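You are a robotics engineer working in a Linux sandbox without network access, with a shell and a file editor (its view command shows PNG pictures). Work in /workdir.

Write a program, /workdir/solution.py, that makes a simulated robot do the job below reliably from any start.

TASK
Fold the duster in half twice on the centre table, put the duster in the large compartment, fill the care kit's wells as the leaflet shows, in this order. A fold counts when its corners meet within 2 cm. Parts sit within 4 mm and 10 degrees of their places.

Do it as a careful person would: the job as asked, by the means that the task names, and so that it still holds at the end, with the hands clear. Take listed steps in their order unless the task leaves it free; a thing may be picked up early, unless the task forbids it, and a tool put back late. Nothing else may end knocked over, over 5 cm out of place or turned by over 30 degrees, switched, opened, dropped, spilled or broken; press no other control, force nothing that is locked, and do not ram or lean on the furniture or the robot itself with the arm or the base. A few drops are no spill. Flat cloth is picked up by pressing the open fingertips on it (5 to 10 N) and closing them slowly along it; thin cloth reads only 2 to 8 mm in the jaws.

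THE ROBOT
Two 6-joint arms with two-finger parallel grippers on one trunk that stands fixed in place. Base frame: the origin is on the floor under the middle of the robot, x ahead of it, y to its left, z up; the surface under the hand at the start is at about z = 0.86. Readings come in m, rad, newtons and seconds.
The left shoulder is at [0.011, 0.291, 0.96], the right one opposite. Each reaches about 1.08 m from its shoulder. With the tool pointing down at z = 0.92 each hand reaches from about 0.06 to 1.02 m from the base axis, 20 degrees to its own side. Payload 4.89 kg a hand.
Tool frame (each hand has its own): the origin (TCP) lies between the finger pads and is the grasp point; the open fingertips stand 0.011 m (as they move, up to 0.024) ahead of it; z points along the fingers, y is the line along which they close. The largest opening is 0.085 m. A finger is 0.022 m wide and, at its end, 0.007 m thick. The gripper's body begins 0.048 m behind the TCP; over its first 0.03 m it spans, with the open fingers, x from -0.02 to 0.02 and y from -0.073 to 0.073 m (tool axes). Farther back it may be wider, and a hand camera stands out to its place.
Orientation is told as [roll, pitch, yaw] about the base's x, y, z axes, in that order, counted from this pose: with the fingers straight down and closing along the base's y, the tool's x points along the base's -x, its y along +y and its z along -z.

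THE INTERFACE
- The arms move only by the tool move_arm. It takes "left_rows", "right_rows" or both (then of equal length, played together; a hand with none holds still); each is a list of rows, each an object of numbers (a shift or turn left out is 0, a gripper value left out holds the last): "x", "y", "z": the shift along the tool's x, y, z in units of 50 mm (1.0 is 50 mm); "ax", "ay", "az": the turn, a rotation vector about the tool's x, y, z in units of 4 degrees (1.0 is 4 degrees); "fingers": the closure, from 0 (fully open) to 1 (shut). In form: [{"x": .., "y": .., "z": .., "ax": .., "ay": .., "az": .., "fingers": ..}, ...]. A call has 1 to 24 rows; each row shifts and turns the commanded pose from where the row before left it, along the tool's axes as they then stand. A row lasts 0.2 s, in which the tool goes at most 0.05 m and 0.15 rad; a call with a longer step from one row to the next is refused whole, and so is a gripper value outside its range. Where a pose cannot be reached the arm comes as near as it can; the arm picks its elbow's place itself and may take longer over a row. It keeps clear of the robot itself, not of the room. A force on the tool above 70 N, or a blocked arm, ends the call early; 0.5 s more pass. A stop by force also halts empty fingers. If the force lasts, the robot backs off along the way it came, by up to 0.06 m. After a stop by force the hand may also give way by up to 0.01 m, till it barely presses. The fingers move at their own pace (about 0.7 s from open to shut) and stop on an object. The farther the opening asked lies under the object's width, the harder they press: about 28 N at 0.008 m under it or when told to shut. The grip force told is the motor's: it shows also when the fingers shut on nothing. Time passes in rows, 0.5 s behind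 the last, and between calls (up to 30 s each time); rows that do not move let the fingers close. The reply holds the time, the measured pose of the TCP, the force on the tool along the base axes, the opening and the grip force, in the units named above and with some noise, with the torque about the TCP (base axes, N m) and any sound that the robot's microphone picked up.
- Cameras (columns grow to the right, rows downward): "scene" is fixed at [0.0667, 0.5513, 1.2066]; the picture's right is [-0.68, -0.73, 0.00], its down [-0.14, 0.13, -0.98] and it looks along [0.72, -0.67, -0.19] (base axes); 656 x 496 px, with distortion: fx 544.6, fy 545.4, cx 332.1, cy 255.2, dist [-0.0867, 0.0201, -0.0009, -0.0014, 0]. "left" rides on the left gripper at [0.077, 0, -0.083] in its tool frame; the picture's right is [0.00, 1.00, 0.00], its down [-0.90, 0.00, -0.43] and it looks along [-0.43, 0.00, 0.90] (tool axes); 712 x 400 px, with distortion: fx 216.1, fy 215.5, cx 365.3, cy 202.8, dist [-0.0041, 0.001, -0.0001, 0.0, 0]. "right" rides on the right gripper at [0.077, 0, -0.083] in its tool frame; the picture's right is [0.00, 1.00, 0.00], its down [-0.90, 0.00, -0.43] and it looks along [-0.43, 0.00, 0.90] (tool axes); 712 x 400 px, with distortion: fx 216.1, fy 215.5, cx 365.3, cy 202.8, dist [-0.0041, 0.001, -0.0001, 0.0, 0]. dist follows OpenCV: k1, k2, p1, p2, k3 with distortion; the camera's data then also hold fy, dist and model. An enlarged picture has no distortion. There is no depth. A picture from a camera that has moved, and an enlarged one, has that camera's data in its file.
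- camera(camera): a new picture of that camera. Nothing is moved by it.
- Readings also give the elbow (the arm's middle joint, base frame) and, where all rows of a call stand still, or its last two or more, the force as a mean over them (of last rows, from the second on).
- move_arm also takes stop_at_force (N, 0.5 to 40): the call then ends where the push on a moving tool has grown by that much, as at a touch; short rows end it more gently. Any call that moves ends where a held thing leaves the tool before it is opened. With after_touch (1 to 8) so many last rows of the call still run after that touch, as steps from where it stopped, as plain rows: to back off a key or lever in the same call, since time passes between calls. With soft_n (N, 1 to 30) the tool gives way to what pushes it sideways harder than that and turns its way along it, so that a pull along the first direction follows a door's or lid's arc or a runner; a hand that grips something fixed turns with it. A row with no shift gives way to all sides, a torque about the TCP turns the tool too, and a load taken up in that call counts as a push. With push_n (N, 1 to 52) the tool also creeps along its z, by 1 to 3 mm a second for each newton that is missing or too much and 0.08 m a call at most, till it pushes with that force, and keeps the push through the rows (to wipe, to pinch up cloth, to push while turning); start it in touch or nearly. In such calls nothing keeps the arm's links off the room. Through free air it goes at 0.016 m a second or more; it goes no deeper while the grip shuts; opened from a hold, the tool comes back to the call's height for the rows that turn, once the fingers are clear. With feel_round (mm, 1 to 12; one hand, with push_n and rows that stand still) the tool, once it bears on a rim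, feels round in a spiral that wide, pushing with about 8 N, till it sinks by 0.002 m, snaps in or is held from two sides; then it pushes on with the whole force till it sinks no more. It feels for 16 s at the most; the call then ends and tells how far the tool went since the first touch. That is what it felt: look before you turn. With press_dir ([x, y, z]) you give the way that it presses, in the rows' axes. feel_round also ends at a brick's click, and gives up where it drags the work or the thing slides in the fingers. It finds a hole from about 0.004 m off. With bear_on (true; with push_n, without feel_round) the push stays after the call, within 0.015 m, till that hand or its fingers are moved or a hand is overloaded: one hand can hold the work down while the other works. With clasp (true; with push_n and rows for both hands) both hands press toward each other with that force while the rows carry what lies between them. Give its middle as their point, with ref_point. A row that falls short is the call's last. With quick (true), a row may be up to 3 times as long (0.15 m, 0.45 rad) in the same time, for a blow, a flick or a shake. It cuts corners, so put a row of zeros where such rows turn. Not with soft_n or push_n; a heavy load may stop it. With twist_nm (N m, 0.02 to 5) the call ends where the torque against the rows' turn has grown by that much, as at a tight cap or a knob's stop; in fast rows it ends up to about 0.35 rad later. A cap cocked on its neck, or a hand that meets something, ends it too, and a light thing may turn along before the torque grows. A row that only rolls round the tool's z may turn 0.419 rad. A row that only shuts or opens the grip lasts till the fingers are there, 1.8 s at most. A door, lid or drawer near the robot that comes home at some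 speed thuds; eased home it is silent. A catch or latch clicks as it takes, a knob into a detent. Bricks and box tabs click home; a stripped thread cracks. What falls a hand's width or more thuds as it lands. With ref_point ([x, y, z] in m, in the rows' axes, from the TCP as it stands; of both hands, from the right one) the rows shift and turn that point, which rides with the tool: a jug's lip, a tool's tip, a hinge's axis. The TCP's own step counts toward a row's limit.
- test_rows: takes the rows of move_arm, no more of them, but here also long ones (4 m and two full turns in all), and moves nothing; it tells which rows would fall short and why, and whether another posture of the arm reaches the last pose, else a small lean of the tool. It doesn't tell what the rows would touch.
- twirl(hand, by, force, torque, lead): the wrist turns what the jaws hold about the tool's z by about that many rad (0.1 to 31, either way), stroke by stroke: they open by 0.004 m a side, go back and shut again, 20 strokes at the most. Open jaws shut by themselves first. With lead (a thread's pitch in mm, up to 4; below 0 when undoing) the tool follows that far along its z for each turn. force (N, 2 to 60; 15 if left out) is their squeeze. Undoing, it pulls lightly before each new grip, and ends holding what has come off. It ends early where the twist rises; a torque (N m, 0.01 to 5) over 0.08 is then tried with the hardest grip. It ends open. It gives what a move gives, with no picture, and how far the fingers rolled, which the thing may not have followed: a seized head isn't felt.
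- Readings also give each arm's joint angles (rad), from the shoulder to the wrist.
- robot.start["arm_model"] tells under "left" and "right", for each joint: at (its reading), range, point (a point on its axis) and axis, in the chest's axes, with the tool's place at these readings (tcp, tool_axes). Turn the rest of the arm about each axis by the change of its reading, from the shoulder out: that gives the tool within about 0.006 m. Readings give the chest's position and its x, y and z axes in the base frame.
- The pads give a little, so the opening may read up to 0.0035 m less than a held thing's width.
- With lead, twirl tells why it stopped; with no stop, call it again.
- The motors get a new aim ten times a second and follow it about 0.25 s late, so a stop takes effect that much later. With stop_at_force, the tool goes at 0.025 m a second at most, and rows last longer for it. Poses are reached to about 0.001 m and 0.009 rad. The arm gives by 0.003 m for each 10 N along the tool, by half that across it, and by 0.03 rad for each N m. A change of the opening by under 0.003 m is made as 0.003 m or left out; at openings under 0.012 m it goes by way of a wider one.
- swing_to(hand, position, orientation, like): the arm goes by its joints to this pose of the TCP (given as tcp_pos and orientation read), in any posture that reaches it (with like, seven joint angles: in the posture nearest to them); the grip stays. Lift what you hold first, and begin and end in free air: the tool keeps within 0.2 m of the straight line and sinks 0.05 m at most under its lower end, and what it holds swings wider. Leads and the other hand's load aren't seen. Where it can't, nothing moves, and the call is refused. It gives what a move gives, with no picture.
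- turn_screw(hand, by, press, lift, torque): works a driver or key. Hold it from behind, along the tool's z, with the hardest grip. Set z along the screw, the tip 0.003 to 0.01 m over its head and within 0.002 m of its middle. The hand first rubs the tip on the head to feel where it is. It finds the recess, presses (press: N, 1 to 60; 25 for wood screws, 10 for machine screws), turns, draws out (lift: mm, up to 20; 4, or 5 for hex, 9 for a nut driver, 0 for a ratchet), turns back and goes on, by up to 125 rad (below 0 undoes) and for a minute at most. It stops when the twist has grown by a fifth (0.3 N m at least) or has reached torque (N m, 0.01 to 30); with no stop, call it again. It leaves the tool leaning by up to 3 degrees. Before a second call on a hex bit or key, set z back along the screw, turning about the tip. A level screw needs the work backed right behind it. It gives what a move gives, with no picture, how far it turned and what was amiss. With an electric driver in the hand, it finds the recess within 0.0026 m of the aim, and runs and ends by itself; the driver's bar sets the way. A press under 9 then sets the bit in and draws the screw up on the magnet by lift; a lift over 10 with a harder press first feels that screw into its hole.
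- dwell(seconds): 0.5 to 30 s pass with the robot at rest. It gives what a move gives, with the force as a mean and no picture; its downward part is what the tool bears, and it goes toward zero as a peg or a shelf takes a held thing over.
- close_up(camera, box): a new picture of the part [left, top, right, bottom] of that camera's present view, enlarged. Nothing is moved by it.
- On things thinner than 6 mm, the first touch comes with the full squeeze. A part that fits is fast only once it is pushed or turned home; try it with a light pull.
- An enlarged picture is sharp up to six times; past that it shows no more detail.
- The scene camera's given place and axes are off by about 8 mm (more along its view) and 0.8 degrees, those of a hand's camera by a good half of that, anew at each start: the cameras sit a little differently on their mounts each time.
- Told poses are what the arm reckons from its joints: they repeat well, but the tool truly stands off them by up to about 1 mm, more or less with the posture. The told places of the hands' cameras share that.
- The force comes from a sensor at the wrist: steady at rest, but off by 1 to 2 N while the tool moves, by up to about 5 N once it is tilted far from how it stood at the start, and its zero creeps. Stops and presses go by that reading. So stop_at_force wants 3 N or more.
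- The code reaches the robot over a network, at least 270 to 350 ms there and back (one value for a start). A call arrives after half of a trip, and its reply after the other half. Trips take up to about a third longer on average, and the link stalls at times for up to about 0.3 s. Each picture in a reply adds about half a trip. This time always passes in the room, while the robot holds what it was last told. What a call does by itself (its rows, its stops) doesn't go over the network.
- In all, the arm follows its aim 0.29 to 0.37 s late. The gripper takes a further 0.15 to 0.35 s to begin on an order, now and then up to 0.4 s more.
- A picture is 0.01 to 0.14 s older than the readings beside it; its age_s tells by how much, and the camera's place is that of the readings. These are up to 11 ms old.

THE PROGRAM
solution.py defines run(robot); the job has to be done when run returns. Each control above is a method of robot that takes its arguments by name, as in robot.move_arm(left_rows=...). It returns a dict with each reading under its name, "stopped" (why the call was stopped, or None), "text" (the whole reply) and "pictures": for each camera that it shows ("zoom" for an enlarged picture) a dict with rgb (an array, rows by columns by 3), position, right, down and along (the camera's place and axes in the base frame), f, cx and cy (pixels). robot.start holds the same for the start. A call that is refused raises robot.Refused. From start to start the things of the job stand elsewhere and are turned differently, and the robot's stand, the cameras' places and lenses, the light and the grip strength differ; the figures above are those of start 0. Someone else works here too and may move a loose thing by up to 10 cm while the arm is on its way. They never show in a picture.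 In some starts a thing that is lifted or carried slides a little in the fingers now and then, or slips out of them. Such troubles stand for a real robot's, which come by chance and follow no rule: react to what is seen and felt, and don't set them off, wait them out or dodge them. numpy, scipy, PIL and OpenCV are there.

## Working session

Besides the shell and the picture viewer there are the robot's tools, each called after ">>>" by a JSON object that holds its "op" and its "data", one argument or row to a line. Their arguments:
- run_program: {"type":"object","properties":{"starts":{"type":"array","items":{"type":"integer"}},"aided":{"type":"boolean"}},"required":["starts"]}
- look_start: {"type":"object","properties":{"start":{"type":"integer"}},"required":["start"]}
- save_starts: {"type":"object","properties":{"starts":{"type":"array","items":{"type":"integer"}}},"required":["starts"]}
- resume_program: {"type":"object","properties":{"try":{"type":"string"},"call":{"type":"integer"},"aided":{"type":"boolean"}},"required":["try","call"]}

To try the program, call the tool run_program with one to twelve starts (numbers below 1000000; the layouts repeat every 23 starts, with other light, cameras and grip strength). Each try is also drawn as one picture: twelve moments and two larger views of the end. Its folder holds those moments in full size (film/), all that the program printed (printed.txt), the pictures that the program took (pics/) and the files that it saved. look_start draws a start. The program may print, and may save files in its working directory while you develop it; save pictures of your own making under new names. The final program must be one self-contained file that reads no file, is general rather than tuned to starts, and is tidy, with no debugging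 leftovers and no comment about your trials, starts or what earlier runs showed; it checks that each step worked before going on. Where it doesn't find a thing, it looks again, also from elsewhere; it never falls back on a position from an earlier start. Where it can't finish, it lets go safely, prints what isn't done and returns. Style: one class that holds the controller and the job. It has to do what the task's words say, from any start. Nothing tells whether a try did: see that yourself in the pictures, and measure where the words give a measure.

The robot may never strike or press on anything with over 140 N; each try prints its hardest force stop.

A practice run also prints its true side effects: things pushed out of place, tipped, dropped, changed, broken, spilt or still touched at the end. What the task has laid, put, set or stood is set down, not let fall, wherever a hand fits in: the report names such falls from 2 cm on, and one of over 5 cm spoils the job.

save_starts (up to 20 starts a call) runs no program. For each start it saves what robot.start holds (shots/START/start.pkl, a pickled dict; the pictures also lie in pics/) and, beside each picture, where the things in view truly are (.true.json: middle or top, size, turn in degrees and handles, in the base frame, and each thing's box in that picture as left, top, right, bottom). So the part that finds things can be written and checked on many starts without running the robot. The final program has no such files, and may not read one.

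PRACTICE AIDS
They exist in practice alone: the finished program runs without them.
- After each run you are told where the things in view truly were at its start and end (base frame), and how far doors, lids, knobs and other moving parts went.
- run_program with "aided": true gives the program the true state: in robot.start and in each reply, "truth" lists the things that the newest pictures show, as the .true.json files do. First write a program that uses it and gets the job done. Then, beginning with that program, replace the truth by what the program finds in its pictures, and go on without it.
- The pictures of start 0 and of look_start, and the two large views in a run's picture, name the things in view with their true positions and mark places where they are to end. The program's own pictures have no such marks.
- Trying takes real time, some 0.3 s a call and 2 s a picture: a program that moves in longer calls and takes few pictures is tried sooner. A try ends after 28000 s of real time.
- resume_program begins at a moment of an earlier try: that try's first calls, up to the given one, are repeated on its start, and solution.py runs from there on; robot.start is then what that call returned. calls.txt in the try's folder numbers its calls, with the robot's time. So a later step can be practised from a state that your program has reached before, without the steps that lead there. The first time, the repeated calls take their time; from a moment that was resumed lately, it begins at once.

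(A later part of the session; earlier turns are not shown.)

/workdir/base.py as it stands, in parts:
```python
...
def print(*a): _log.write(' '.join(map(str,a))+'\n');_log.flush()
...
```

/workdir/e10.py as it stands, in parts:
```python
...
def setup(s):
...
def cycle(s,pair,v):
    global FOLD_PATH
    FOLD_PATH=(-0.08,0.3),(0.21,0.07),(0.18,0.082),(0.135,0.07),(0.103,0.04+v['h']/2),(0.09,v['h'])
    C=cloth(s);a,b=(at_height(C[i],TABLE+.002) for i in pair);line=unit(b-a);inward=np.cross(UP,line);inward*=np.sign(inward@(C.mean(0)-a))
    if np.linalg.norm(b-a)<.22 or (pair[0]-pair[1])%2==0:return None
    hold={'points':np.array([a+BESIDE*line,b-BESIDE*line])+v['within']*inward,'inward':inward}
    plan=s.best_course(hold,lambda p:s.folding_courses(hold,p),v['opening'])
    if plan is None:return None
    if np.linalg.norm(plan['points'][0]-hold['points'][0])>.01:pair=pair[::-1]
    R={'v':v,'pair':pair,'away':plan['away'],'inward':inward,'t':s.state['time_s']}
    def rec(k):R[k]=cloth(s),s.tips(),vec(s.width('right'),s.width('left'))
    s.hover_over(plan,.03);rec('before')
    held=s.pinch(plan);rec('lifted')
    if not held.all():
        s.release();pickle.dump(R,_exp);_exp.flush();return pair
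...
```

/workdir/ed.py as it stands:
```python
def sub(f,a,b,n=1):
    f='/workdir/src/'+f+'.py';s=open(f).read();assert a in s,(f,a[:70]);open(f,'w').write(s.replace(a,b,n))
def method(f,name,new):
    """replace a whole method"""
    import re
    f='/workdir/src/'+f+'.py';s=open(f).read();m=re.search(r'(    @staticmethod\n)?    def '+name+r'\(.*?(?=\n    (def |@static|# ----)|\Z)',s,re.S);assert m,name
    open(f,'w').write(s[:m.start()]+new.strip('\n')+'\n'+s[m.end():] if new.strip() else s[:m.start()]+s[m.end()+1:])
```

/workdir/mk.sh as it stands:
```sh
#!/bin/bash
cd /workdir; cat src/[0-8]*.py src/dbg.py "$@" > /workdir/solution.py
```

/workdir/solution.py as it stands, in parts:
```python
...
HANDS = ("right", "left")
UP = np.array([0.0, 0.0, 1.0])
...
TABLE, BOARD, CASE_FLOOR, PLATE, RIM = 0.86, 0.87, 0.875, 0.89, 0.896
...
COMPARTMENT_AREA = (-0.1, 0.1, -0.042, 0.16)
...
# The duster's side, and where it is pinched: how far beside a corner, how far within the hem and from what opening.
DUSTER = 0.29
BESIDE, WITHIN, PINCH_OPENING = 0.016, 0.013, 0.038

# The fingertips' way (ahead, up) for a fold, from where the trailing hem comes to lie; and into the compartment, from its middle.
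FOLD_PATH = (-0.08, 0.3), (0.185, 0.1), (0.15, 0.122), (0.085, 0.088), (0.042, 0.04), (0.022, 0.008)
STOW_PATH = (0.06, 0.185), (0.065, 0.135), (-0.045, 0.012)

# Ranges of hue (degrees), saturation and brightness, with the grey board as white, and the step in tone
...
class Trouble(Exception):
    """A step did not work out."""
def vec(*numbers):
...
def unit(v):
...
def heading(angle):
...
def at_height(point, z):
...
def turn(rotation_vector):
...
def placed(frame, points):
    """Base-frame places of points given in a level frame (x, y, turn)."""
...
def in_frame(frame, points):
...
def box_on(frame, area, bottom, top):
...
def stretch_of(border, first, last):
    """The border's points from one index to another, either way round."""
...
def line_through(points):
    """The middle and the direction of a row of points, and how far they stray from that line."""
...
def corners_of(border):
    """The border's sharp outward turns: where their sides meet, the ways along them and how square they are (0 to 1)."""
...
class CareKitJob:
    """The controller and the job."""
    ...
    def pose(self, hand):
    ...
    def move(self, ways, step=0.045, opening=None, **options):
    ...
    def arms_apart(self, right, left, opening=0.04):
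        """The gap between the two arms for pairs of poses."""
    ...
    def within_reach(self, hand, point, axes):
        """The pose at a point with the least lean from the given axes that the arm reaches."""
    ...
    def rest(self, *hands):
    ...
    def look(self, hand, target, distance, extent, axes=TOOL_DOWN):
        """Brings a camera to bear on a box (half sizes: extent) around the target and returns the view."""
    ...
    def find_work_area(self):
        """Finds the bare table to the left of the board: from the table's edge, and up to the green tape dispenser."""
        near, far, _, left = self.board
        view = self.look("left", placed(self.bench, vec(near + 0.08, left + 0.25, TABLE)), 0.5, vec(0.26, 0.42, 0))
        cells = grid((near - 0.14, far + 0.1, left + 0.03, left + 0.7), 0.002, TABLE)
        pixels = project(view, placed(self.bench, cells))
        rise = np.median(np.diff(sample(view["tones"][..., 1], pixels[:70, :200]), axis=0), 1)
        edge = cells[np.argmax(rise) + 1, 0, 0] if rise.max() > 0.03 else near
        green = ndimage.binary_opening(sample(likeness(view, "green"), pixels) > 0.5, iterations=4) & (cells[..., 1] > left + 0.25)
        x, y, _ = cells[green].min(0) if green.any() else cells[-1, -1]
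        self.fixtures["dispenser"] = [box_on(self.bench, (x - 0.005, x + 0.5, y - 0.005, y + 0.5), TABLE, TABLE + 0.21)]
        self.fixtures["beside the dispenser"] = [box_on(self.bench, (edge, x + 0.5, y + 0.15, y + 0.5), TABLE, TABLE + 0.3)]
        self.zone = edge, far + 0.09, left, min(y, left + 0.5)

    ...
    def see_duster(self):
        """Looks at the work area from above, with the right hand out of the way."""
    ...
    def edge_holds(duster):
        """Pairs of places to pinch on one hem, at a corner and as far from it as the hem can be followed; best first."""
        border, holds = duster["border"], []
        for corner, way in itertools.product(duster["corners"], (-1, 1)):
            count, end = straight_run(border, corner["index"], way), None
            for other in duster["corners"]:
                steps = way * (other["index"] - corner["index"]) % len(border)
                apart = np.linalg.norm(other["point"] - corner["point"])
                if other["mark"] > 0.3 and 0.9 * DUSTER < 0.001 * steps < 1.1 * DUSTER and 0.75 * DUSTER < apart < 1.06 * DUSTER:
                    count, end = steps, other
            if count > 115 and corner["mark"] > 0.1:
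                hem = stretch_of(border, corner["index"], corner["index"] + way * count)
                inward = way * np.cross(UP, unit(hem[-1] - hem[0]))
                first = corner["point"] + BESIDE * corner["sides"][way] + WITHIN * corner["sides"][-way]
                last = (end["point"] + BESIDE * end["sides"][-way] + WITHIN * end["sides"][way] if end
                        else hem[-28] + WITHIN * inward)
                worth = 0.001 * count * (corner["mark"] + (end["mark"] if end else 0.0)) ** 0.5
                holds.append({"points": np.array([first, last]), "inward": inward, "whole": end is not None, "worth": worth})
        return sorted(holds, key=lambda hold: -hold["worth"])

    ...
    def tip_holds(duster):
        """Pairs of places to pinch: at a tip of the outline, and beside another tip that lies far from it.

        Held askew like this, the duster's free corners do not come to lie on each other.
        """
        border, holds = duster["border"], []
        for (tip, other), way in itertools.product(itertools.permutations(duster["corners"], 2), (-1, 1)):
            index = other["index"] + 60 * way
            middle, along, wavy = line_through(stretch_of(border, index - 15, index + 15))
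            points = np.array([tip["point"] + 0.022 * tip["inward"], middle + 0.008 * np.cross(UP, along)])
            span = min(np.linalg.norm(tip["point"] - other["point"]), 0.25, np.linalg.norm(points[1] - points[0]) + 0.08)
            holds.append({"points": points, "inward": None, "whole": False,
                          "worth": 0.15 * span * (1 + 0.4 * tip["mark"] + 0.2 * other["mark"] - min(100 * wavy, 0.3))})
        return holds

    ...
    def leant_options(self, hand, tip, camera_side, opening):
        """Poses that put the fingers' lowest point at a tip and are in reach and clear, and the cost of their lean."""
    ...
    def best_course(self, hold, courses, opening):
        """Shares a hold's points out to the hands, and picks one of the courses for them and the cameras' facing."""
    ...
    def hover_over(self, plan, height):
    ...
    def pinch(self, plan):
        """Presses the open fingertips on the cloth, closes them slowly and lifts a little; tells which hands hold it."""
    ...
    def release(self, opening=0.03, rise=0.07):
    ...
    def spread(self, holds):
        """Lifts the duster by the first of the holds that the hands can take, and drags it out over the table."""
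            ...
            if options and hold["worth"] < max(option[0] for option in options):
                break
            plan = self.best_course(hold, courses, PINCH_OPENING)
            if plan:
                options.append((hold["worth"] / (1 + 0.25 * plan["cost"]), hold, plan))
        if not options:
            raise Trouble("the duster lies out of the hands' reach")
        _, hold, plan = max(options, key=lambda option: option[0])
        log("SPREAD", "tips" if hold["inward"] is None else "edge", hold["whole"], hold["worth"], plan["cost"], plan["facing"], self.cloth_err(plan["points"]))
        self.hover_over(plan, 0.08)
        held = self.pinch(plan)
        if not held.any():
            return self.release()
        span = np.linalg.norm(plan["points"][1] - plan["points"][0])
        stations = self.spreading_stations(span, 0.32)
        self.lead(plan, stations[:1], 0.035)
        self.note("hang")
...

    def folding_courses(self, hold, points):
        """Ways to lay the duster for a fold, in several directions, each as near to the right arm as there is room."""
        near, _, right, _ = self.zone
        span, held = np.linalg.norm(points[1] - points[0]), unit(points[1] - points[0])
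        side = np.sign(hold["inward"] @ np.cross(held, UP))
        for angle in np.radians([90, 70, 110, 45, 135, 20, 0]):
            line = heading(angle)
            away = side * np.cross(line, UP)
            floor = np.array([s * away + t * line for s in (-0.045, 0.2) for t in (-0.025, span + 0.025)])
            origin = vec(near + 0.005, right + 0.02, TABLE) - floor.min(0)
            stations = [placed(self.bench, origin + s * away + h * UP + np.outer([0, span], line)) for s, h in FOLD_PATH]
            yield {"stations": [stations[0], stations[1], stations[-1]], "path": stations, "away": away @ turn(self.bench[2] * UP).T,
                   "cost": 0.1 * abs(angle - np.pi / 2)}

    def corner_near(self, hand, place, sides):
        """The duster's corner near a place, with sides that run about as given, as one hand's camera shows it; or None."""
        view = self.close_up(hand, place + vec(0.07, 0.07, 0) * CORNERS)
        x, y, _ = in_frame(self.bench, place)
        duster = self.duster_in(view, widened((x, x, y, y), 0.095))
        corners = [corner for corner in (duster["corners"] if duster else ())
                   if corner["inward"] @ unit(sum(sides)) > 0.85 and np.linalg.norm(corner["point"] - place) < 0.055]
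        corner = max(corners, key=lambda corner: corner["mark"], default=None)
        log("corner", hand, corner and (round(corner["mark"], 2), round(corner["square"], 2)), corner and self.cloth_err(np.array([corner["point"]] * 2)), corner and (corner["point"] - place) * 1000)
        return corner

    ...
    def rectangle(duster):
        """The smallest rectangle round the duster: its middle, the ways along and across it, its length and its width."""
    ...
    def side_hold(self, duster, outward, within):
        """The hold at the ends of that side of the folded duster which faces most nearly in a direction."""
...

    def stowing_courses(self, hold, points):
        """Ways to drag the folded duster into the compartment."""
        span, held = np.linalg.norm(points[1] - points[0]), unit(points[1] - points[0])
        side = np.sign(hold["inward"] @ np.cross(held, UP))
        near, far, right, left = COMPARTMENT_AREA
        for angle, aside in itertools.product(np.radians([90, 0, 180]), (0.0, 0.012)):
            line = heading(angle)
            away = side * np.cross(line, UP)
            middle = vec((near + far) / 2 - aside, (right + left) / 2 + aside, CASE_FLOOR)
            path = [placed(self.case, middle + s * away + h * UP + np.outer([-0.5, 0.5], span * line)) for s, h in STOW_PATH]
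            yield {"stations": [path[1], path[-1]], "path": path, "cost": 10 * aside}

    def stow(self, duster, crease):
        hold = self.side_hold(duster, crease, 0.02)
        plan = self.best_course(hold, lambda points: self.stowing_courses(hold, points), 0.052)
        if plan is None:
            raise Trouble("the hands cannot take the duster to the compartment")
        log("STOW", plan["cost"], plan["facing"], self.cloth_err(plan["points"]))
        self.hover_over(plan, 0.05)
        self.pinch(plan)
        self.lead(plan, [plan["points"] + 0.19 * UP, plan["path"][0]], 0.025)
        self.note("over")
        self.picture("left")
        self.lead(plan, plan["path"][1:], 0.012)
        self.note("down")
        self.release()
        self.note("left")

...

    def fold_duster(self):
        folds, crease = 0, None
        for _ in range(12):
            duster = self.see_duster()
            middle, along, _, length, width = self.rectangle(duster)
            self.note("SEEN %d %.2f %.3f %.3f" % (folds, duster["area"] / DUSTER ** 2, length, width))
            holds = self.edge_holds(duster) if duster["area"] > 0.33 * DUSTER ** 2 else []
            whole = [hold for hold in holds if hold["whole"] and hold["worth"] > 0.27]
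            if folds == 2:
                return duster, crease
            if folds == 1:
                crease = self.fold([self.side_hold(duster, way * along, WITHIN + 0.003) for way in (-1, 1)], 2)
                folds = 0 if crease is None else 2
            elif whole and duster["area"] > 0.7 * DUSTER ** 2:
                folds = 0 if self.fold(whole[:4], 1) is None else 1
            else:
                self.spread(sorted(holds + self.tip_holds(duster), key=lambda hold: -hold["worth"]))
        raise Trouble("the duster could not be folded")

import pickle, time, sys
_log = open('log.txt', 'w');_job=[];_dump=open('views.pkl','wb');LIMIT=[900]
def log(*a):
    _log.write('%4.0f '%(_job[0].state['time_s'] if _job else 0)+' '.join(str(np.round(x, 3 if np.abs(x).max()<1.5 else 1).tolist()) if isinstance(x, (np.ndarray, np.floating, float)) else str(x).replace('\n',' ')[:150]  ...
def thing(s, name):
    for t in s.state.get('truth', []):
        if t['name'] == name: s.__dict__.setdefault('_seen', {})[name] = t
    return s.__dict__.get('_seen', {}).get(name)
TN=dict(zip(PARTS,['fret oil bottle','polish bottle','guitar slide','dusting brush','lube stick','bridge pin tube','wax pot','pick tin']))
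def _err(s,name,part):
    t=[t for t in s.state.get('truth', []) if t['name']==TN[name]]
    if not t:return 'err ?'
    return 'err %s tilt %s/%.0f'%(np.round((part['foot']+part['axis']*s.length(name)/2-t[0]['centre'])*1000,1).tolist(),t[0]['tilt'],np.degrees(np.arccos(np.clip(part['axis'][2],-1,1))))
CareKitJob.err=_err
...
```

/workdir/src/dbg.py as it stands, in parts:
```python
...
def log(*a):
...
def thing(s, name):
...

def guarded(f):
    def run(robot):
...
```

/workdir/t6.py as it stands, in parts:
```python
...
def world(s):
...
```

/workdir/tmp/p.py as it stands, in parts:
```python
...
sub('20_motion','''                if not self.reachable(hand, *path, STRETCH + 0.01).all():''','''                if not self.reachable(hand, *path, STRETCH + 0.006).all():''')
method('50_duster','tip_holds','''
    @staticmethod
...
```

```bash
cd /workdir && cp -r src src_v2 && cat > tmp/a.py <<'EOF'
from ed import *
sub('00_head','''DUSTER = 0.29
BESIDE, WITHIN, PINCH_OPENING = 0.016, 0.013, 0.038

# The fingertips' way (ahead, up) for a fold, from where the trailing hem comes to lie; and into the compartment, from its middle.
FOLD_PATH = (-0.08, 0.3), (0.185, 0.1), (0.15, 0.122), (0.085, 0.088), (0.042, 0.04), (0.022, 0.008)
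STOW_PATH = (0.06, 0.185), (0.065, 0.135), (-0.045, 0.012)
''','''DUSTER = 0.296
BESIDE, WITHIN, PINCH_OPENING = 0.016, 0.013, 0.038

# The fingertips' way (ahead, up) to lay the hanging duster down, measured from where they let go of it.
FOLD_PATH = (-0.23, 0.17), (-0.11, 0.115), (-0.025, 0.04), (0.0, 0.012)
STOW_PATH = (-0.24, 0.19), (-0.11, 0.125), (-0.025, 0.045), (0.0, 0.014)
''')
sub('50_duster','''holds.append({"points": np.array([first, last]), "inward": inward, "whole": end is not None, "worth": worth})''',
'''holds.append({"points": np.array([first, last]), "inward": inward, "worth": worth,
                              "ends": ((corner, -way), (end, way)) if end else None})''')
sub('50_duster','''"inward": None, "whole": False,''','''"inward": None, "ends": None,''')
sub('50_duster','''hold["whole"], hold["worth"]''','''bool(hold["ends"]), hold["worth"]''')
method('50_duster','both','''
    def both(self, tips, facing, opening=0.0, before=None):
        """The least leant poses for the hands at two tips, with the cameras facing along their line, and the cost.

        Poses that point like those before are preferred.
        """
        line = unit(at_height(tips[1] - tips[0], 0))
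        right, left = (self.leant_options(hand, tip, way * line, opening) for hand, tip, way in zip(HANDS, tips, facing))
        cost = np.add.outer(*[lean + (np.sum((axes[..., 2] - before[hand][1][:, 2]) ** 2, -1) if before else 0)
                              for hand, (_, axes, lean) in zip(HANDS, (right, left))])
        order = np.argsort(cost, axis=None)
        for chunk in filter(len, (order[:8], order[8:100], order[100:600])):
            a, b = np.unravel_index(chunk, cost.shape)
            apart = self.arms_apart((right[0][a], right[1][a]), (left[0][b], left[1][b]), opening) > 0.014
            if apart.any():
                a, b = a[np.argmax(apart)], b[np.argmax(apart)]
                return {"right": (right[0][a], right[1][a]), "left": (left[0][b], left[1][b])}, cost[a, b]
        return None, np.inf
''')
method('50_duster','lead','''
    def lead(self, plan, stations, step=0.03, spread=0.0):
        """Takes both hands through pairs of tips; their line turns without shrinking. Tells whether the cloth slipped."""
        ways, now = [self.aim], self.tips()
        for tips in stations:
            first, last = now[1] - now[0], tips[1] - tips[0]
            angle = np.arctan2(np.cross(first, last)[2], first @ last)
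            count = int(max(abs(angle) / 0.25, np.linalg.norm(tips - now, axis=1).max() / 0.12)) + 1
            for share in np.arange(1, count + 1) / count:
                line = (1 - share) * turn(share * angle * UP) @ first + share * turn((share - 1) * angle * UP) @ last
                middle = (1 - share) * now.mean(0) + share * tips.mean(0)
                poses = self.both(middle + np.outer([-0.5, 0.5], line), plan["facing"], spread, ways[-1])[0]
                if poses is None and share == 1:
                    raise Trouble("the duster is out of the hands' reach")
                ways += [poses] if poses else []
            now = tips
        stop = self.move(ways[1:], step)
        if stop and "left the tool" not in stop:
            raise Trouble("the arms were stopped: " + stop)
        return bool(stop)
''')
method('50_duster','corner_near','')
method('50_duster','folding_courses','''
    def folding_courses(self, hold, points):
        """Ways to lay the hanging duster down, in all directions, each as near to the right arm as there is room."""
        near, _, right, _ = self.zone
        span, held = np.linalg.norm(points[1] - points[0]), unit(points[1] - points[0])
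        for angle, side in itertools.product(np.radians([90, 70, 110, 45, 135, 20, 160, 0]), (1, -1)):
            line = heading(angle)
            away = side * np.cross(line, UP)
            floor = np.array([s * away + t * (span / 2 + BESIDE + 0.015) * line for s in (-0.205, 0.02) for t in (-1, 1)])
            end = vec(near + 0.005, right + 0.015, TABLE) - floor.min(0)
            path = [placed(self.bench, end + s * away + h * UP + np.outer([-0.5, 0.5], span * line)) for s, h in FOLD_PATH]
            away = away @ turn(self.bench[2] * UP).T
            cost = 0.1 * (1 - held @ unit(path[0][1] - path[0][0]))
            if hold["inward"] is not None:
                middles = path[-1].mean(0) - np.outer([WITHIN, DUSTER / 2 - 0.025], away) - 0.01 * UP
                cost += 0.15 * (side * hold["inward"] @ np.cross(held, UP) < 0)
                cost += 3 * min(self.both(middles[::way], (-1, 1), PINCH_OPENING)[1] for way in (1, -1))
            yield {"stations": [path[0], path[-1]], "path": path, "away": away, "cost": cost}
''')
method('50_duster','fold','''
    def convey(self, plan, layers):
        """Pinches the duster, lifts it till it hangs and lays it down along the plan's path; tells whether both hands kept it."""
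        self.hover_over(plan, 0.05)
        if not self.pinch(plan).all():
            self.lead(plan, [plan["points"] + 0.012 * UP], 0.01)
            self.release()
            return False
        path = plan["path"]
        slipped = self.lead(plan, [at_height(plan["points"].T, [path[0][0, 2]] * 2).T, path[0]], 0.025)
        self.note("hang")
        slipped = slipped or self.lead(plan, path[1:], 0.015)
        self.note("down")
        if slipped:
            self.let_down()
            return False
        self.release()
        return True

    def let_down(self):
        """Lowers whatever the hands still hold onto the work area, lets go of it and lifts the hands."""
        self.aim = {hand: self.pose(hand) for hand in HANDS}
        near, far, right, left = self.zone
        if any(0.0013 < self.width(hand) < 0.02 for hand in HANDS):
            tips = in_frame(self.bench, self.tips())
            room = vec(near + 0.1, right + 0.06, TABLE + 0.03)
            by = np.maximum(room - tips.min(0), vec(0, 0, -1)) @ turn(self.bench[2] * UP).T
            for offset in (at_height(by, 0), by[2] * UP):
                self.move([{hand: self.within_reach(hand, point + offset, axes) for hand, (point, axes) in self.aim.items()}], 0.02)
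        self.release()

    def fold(self, hold, layers):
        """Lifts the duster by the ends of its middle line and lays it down doubled; returns the way its crease faces."""
        plan = self.best_course(hold, lambda points: self.folding_courses(hold, points), PINCH_OPENING + 0.007 * (layers - 1))
        if plan is None:
            return None
        log("FOLD", layers, plan["cost"], plan["facing"], "away", plan["away"], "line", unit(plan["points"][1] - plan["points"][0]), self.crease_err(plan["points"]))
        return plan["away"] if self.convey(plan, layers) else None

    @staticmethod
    def first_crease(duster, hem):
        """The hold half way along the two sides that start at a hem's corners; None if they do not lie straight."""
        border, points, worth = duster["border"], [], hem["worth"]
        for corner, way in hem["ends"]:
            side = stretch_of(border, corner["index"], corner["index"] + 200 * way)
            count = np.argmax(np.linalg.norm(side - corner["point"], axis=1) > DUSTER / 2)
            if count < 100:
                return None
            points.append(side[count])
            worth *= np.exp(-(line_through(side[5:count + 20])[2] / 0.003) ** 2)
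        line = points[1] - points[0]
        worth *= (1 + 0.3 * hem["inward"][0]) * (0.93 < np.linalg.norm(line) / DUSTER < 1.05)
        return {"points": points + np.outer([BESIDE, -BESIDE], unit(line)), "inward": hem["inward"], "worth": worth}

    def second_crease(self, duster, away):
        """The hold on the line that mirrors the doubled duster's open corners onto each other."""
        middle, along, across, length, width = self.rectangle(duster)
        across = across * np.sign(across @ away)
        ends = middle - width / 2 * across + np.outer([-0.5, 0.5], length * along)
        for corner in duster["corners"]:
            near = np.linalg.norm(ends - corner["point"], axis=1) < 0.025
            ends[near & (corner["square"] > 0.2)] = at_height(corner["point"], TABLE)
        along = unit(ends[1] - ends[0])
        border = duster["border"] - ends.mean(0)
        across = np.cross(UP, along) * np.sign(np.cross(UP, along) @ across)
        depths = border[np.abs(border @ along) < 0.015] @ across
        return {"points": ends.mean(0) + 0.003 * UP + np.outer([depths.min() + 0.024, depths.max() - BESIDE], across), "inward": None}
''')
method('50_duster','stowing_courses','''
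    def stowing_courses(self, hold, points):
        """Ways to drag the folded duster over a wall into the compartment."""
        span, held = np.linalg.norm(points[1] - points[0]), unit(points[1] - points[0])
        near, far, right, left = COMPARTMENT_AREA
        for angle, side, aside in itertools.product(np.radians([90, 0, 180]), (1, -1), (0.0, 0.012)):
            line = heading(angle)
            away = side * np.cross(line, UP)
            middle = vec((near + far) / 2 - aside * abs(line[0]), (right + left) / 2 + aside * abs(line[1]), CASE_FLOOR)
            path = [placed(self.case, middle + (s + 0.07) * away + h * UP + np.outer([-0.5, 0.5], span * line)) for s, h in STOW_PATH]
            yield {"stations": [path[0], path[-1]], "path": path, "away": away,
                   "cost": 10 * aside + 0.5 * (away[1] > 0.5) + 0.3 * (away[0] < -0.5) + 0.15 * (side * hold["inward"] @ np.cross(held, UP) > 0)}
''')
method('50_duster','stow','''
    def stow(self, duster, crease):
        hold = self.side_hold(duster, crease, 0.02)
        plan = self.best_course(hold, lambda points: self.stowing_courses(hold, points), 0.052)
        if plan is None:
            raise Trouble("the hands cannot take the duster to the compartment")
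        log("STOW", plan["cost"], plan["facing"], "away", plan["away"], self.cloth_err(plan["points"]))
        return self.convey(plan, 4)
''')
method('50_duster','fold_duster','''
    def fold_duster(self):
        folds, crease = 0, None
        for _ in range(14):
            try:
                duster = self.see_duster()
                middle, along, _, length, width = self.rectangle(duster)
                self.note("SEEN %d %.2f %.3f %.3f" % (folds, duster["area"] / DUSTER ** 2, length, width))
                if folds == 2:
                    if length < 0.175:
                        return duster, crease
                    folds = 0
                if folds == 1 and width < 0.17 and length > 0.27:
                    crease = self.fold(self.second_crease(duster, crease), 2)
                    folds = 0 if crease is None else 2
                    continue
                holds = self.edge_holds(duster) if duster["area"] > 0.33 * DUSTER ** 2 else []
                creases = [self.first_crease(duster, hold) for hold in holds if hold["ends"]]
                best = max(filter(None, creases), key=lambda hold: hold["worth"], default={"worth": 0.0})
                log("creases", [round(c["worth"], 2) for c in creases if c])
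                folds = 0
                if best["worth"] > 0.25 and duster["area"] > 0.72 * DUSTER ** 2:
                    crease = self.fold(best, 1)
                    folds = 0 if crease is None else 1
                else:
                    self.spread(sorted(holds + self.tip_holds(duster), key=lambda hold: -hold["worth"]))
            except Trouble as trouble:
                log("TROUBLE", trouble)
                self.let_down()
                folds = 0
        raise Trouble("the duster could not be folded")
''')
s=open('src/dbg.py').read()
s=s.replace('def guarded','''def _crerr(s,pts):
    C=np.array(thing(s,'duster')['own_corners'])[:,:2];n=np.cross(UP,unit(pts[1]-pts[0]))[:2]
    return 'side '+str(np.round((C-pts[0,:2])@n*1000).astype(int).tolist())+' span %d'%(np.linalg.norm(pts[1]-pts[0])*1000)
CareKitJob.crease_err=_crerr
def guarded''')
open('src/dbg.py','w').write(s)
EOF
PYTHONPATH=.:$PYTHONPATH python3 tmp/a.py
sed -n 1,7p e10.py > e11.py; cat >> e11.py <<'EOF'
def cloth(s):return np.array(thing(s,'duster')['own_corners'])
@guarded
def run(robot):
    s=CareKitJob(robot);LIMIT[0]=900;setup(s)
    while True:
        d,c=s.fold_duster()
        if s.state['time_s']>420:break
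        s.spread(sorted(s.tip_holds(d),key=lambda h:-h['worth']))
    s.stow(d,c);s.note('STOWED');s.rest('left');s.look('right',placed(s.case,vec(0,.06,CASE_FLOOR)),.3,vec(.13,.13,0));s.note('END')
EOF
cat > t8.py <<'EOF'
# cloth planner test on true layouts with the kinematic stand-in
from t6 import *
import solution
def square(j,m,a,b,ang=0):
    e=heading(ang);f=np.cross(UP,e);C=[m+sx*a/2*e+sy*b/2*f for sx,sy in((-1,-1),(1,-1),(1,1),(-1,1))]
    border=np.vstack([np.linspace(C[i],C[(i+1)%4],int(np.linalg.norm(C[i]-C[(i+1)%4])*1000),endpoint=False) for i in range(4)])
    cs=corners_of(border)
    for c in cs:c['mark']=c['square']
    return {'border':border,'corners':cs,'area':a*b,'middle':m}
solution.log=lambda *a:print('  ',*[np.round(x,2) if isinstance(x,(float,np.ndarray)) else x for x in a]) if a[0] in('FOLD','STOW','SPREAD') else 0
CareKitJob.note=CareKitJob.cloth_err=CareKitJob.crease_err=lambda *a:''
_p=CareKitJob.play;gap=[1,0]
def p(s,paths,*a,**k):
    if len(paths)==2:gap[0]=min(gap[0],s.arms_apart(paths['right'],paths['left'],.0).min());gap[1]=max(gap[1],*[np.degrees(np.arccos(-x[1][:,2,2].clip(-1,1))).max() for x in paths.values()])
    return _p(s,paths,*a,**k)
CareKitJob.play=p
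def G():print('      gap %.3f lean %.0f  %.1fs'%(*gap,time.time()-t0));gap[:]=1,0
for s in map(int,sys.argv[1:]):
    j=world(s);print(s,j.case);t0=time.time();j.zone=(-.229,.204,.222,.69);j.fixtures['dispenser']=[box_on(j.bench,(-.03,.5,.685,1.2),TABLE,TABLE+.21)]
    j.parts={n:p for n,p in j.parts.items() if p['foot'][1]-j.case[1]<.157}
    try:
        d=square(j,placed(j.bench,vec(-.04,.41,TABLE)),.29,.29)
        w=j.fold(max((j.first_crease(d,h) for h in j.edge_holds(d) if h['ends']),key=lambda h:h['worth']),1);m=j.tips().mean(0)-.07*w;m[2]=TABLE;G();j.rest(*HANDS)
        d=square(j,m,.145,.29,np.arctan2(w[1],w[0]))
        w=j.fold(j.second_crease(d,w),2);m=j.tips().mean(0)-.07*w;m[2]=TABLE;G();j.rest(*HANDS)
        d=square(j,m,.145,.145,np.arctan2(w[1],w[0]));j.stow(d,w);G();j.rest(*HANDS)
    except Trouble as e:print('  TROUBLE',e)
EOF
./mk.sh e11.py; python3 t8.py 0 11 14 19 1
```

```text
0 [ 0.779 -0.22   0.   ]
   FOLD 1 0.24 (-1, -1) away [ 0.34 -0.94  0.  ] line [0. 1. 0.] 
      gap 0.055 lean 6  3.2s
   FOLD 2 0.26 (-1, 1) away [0.94 0.34 0.  ] line [-0.34  0.94  0.  ] 
      gap 0.015 lean 11  5.9s
   STOW 0.18 (-1, 1) away [ 1. -0.  0.] 
      gap 0.014 lean 22  7.8s
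11 [ 0.829 -0.32   0.   ]
   FOLD 1 0.3 (1, -1) away [ 1. -0.  0.] line [0. 1. 0.] 
      gap 0.052 lean 21  3.1s
   FOLD 2 0.52 (-1, 1) away [ 0.71 -0.71  0.  ] line [1. 0. 0.] 
      gap 0.015 lean 17  6.1s
   STOW 0.59 (-1, 1) away [ 1. -0.  0.] 
      gap 0.014 lean 39  8.0s
14 [ 0.829 -0.12   0.   ]
   FOLD 1 0.69 (-1, -1) away [ 0. -1.  0.] line [0. 1. 0.] 
      gap 0.030 lean 37  1.9s
   FOLD 2 0.25 (-1, 1) away [ 1. -0.  0.] line [0. 1. 0.] 
      gap 0.015 lean 17  4.4s
   STOW 0.19 (-1, 1) away [ 1. -0.  0.] 
      gap 0.013 lean 23  6.0s
19 [ 0.879 -0.22   0.   ]
   FOLD 1 0.6 (-1, -1) away [ 0. -1.  0.] line [0. 1. 0.] 
      gap 0.028 lean 23  1.8s
   FOLD 2 0.25 (-1, 1) away [ 1. -0.  0.] line [0. 1. 0.] 
      gap 0.018 lean 19  4.3s
   STOW 0.45 (-1, 1) away [ 1. -0.  0.] 
      gap 0.013 lean 38  6.0s
1 [ 0.879 -0.17   0.   ]
   FOLD 1 0.9 (-1, -1) away [ 0. -1.  0.] line [0. 1. 0.] 
      gap 0.019 lean 35  1.6s
   FOLD 2 0.29 (-1, 1) away [ 1. -0.  0.] line [0. 1. 0.] 
      gap 0.015 lean 22  4.2s
   STOW 0.55 (-1, 1) away [ 1. -0.  0.] 
      gap 0.014 lean 32  5.8s
```

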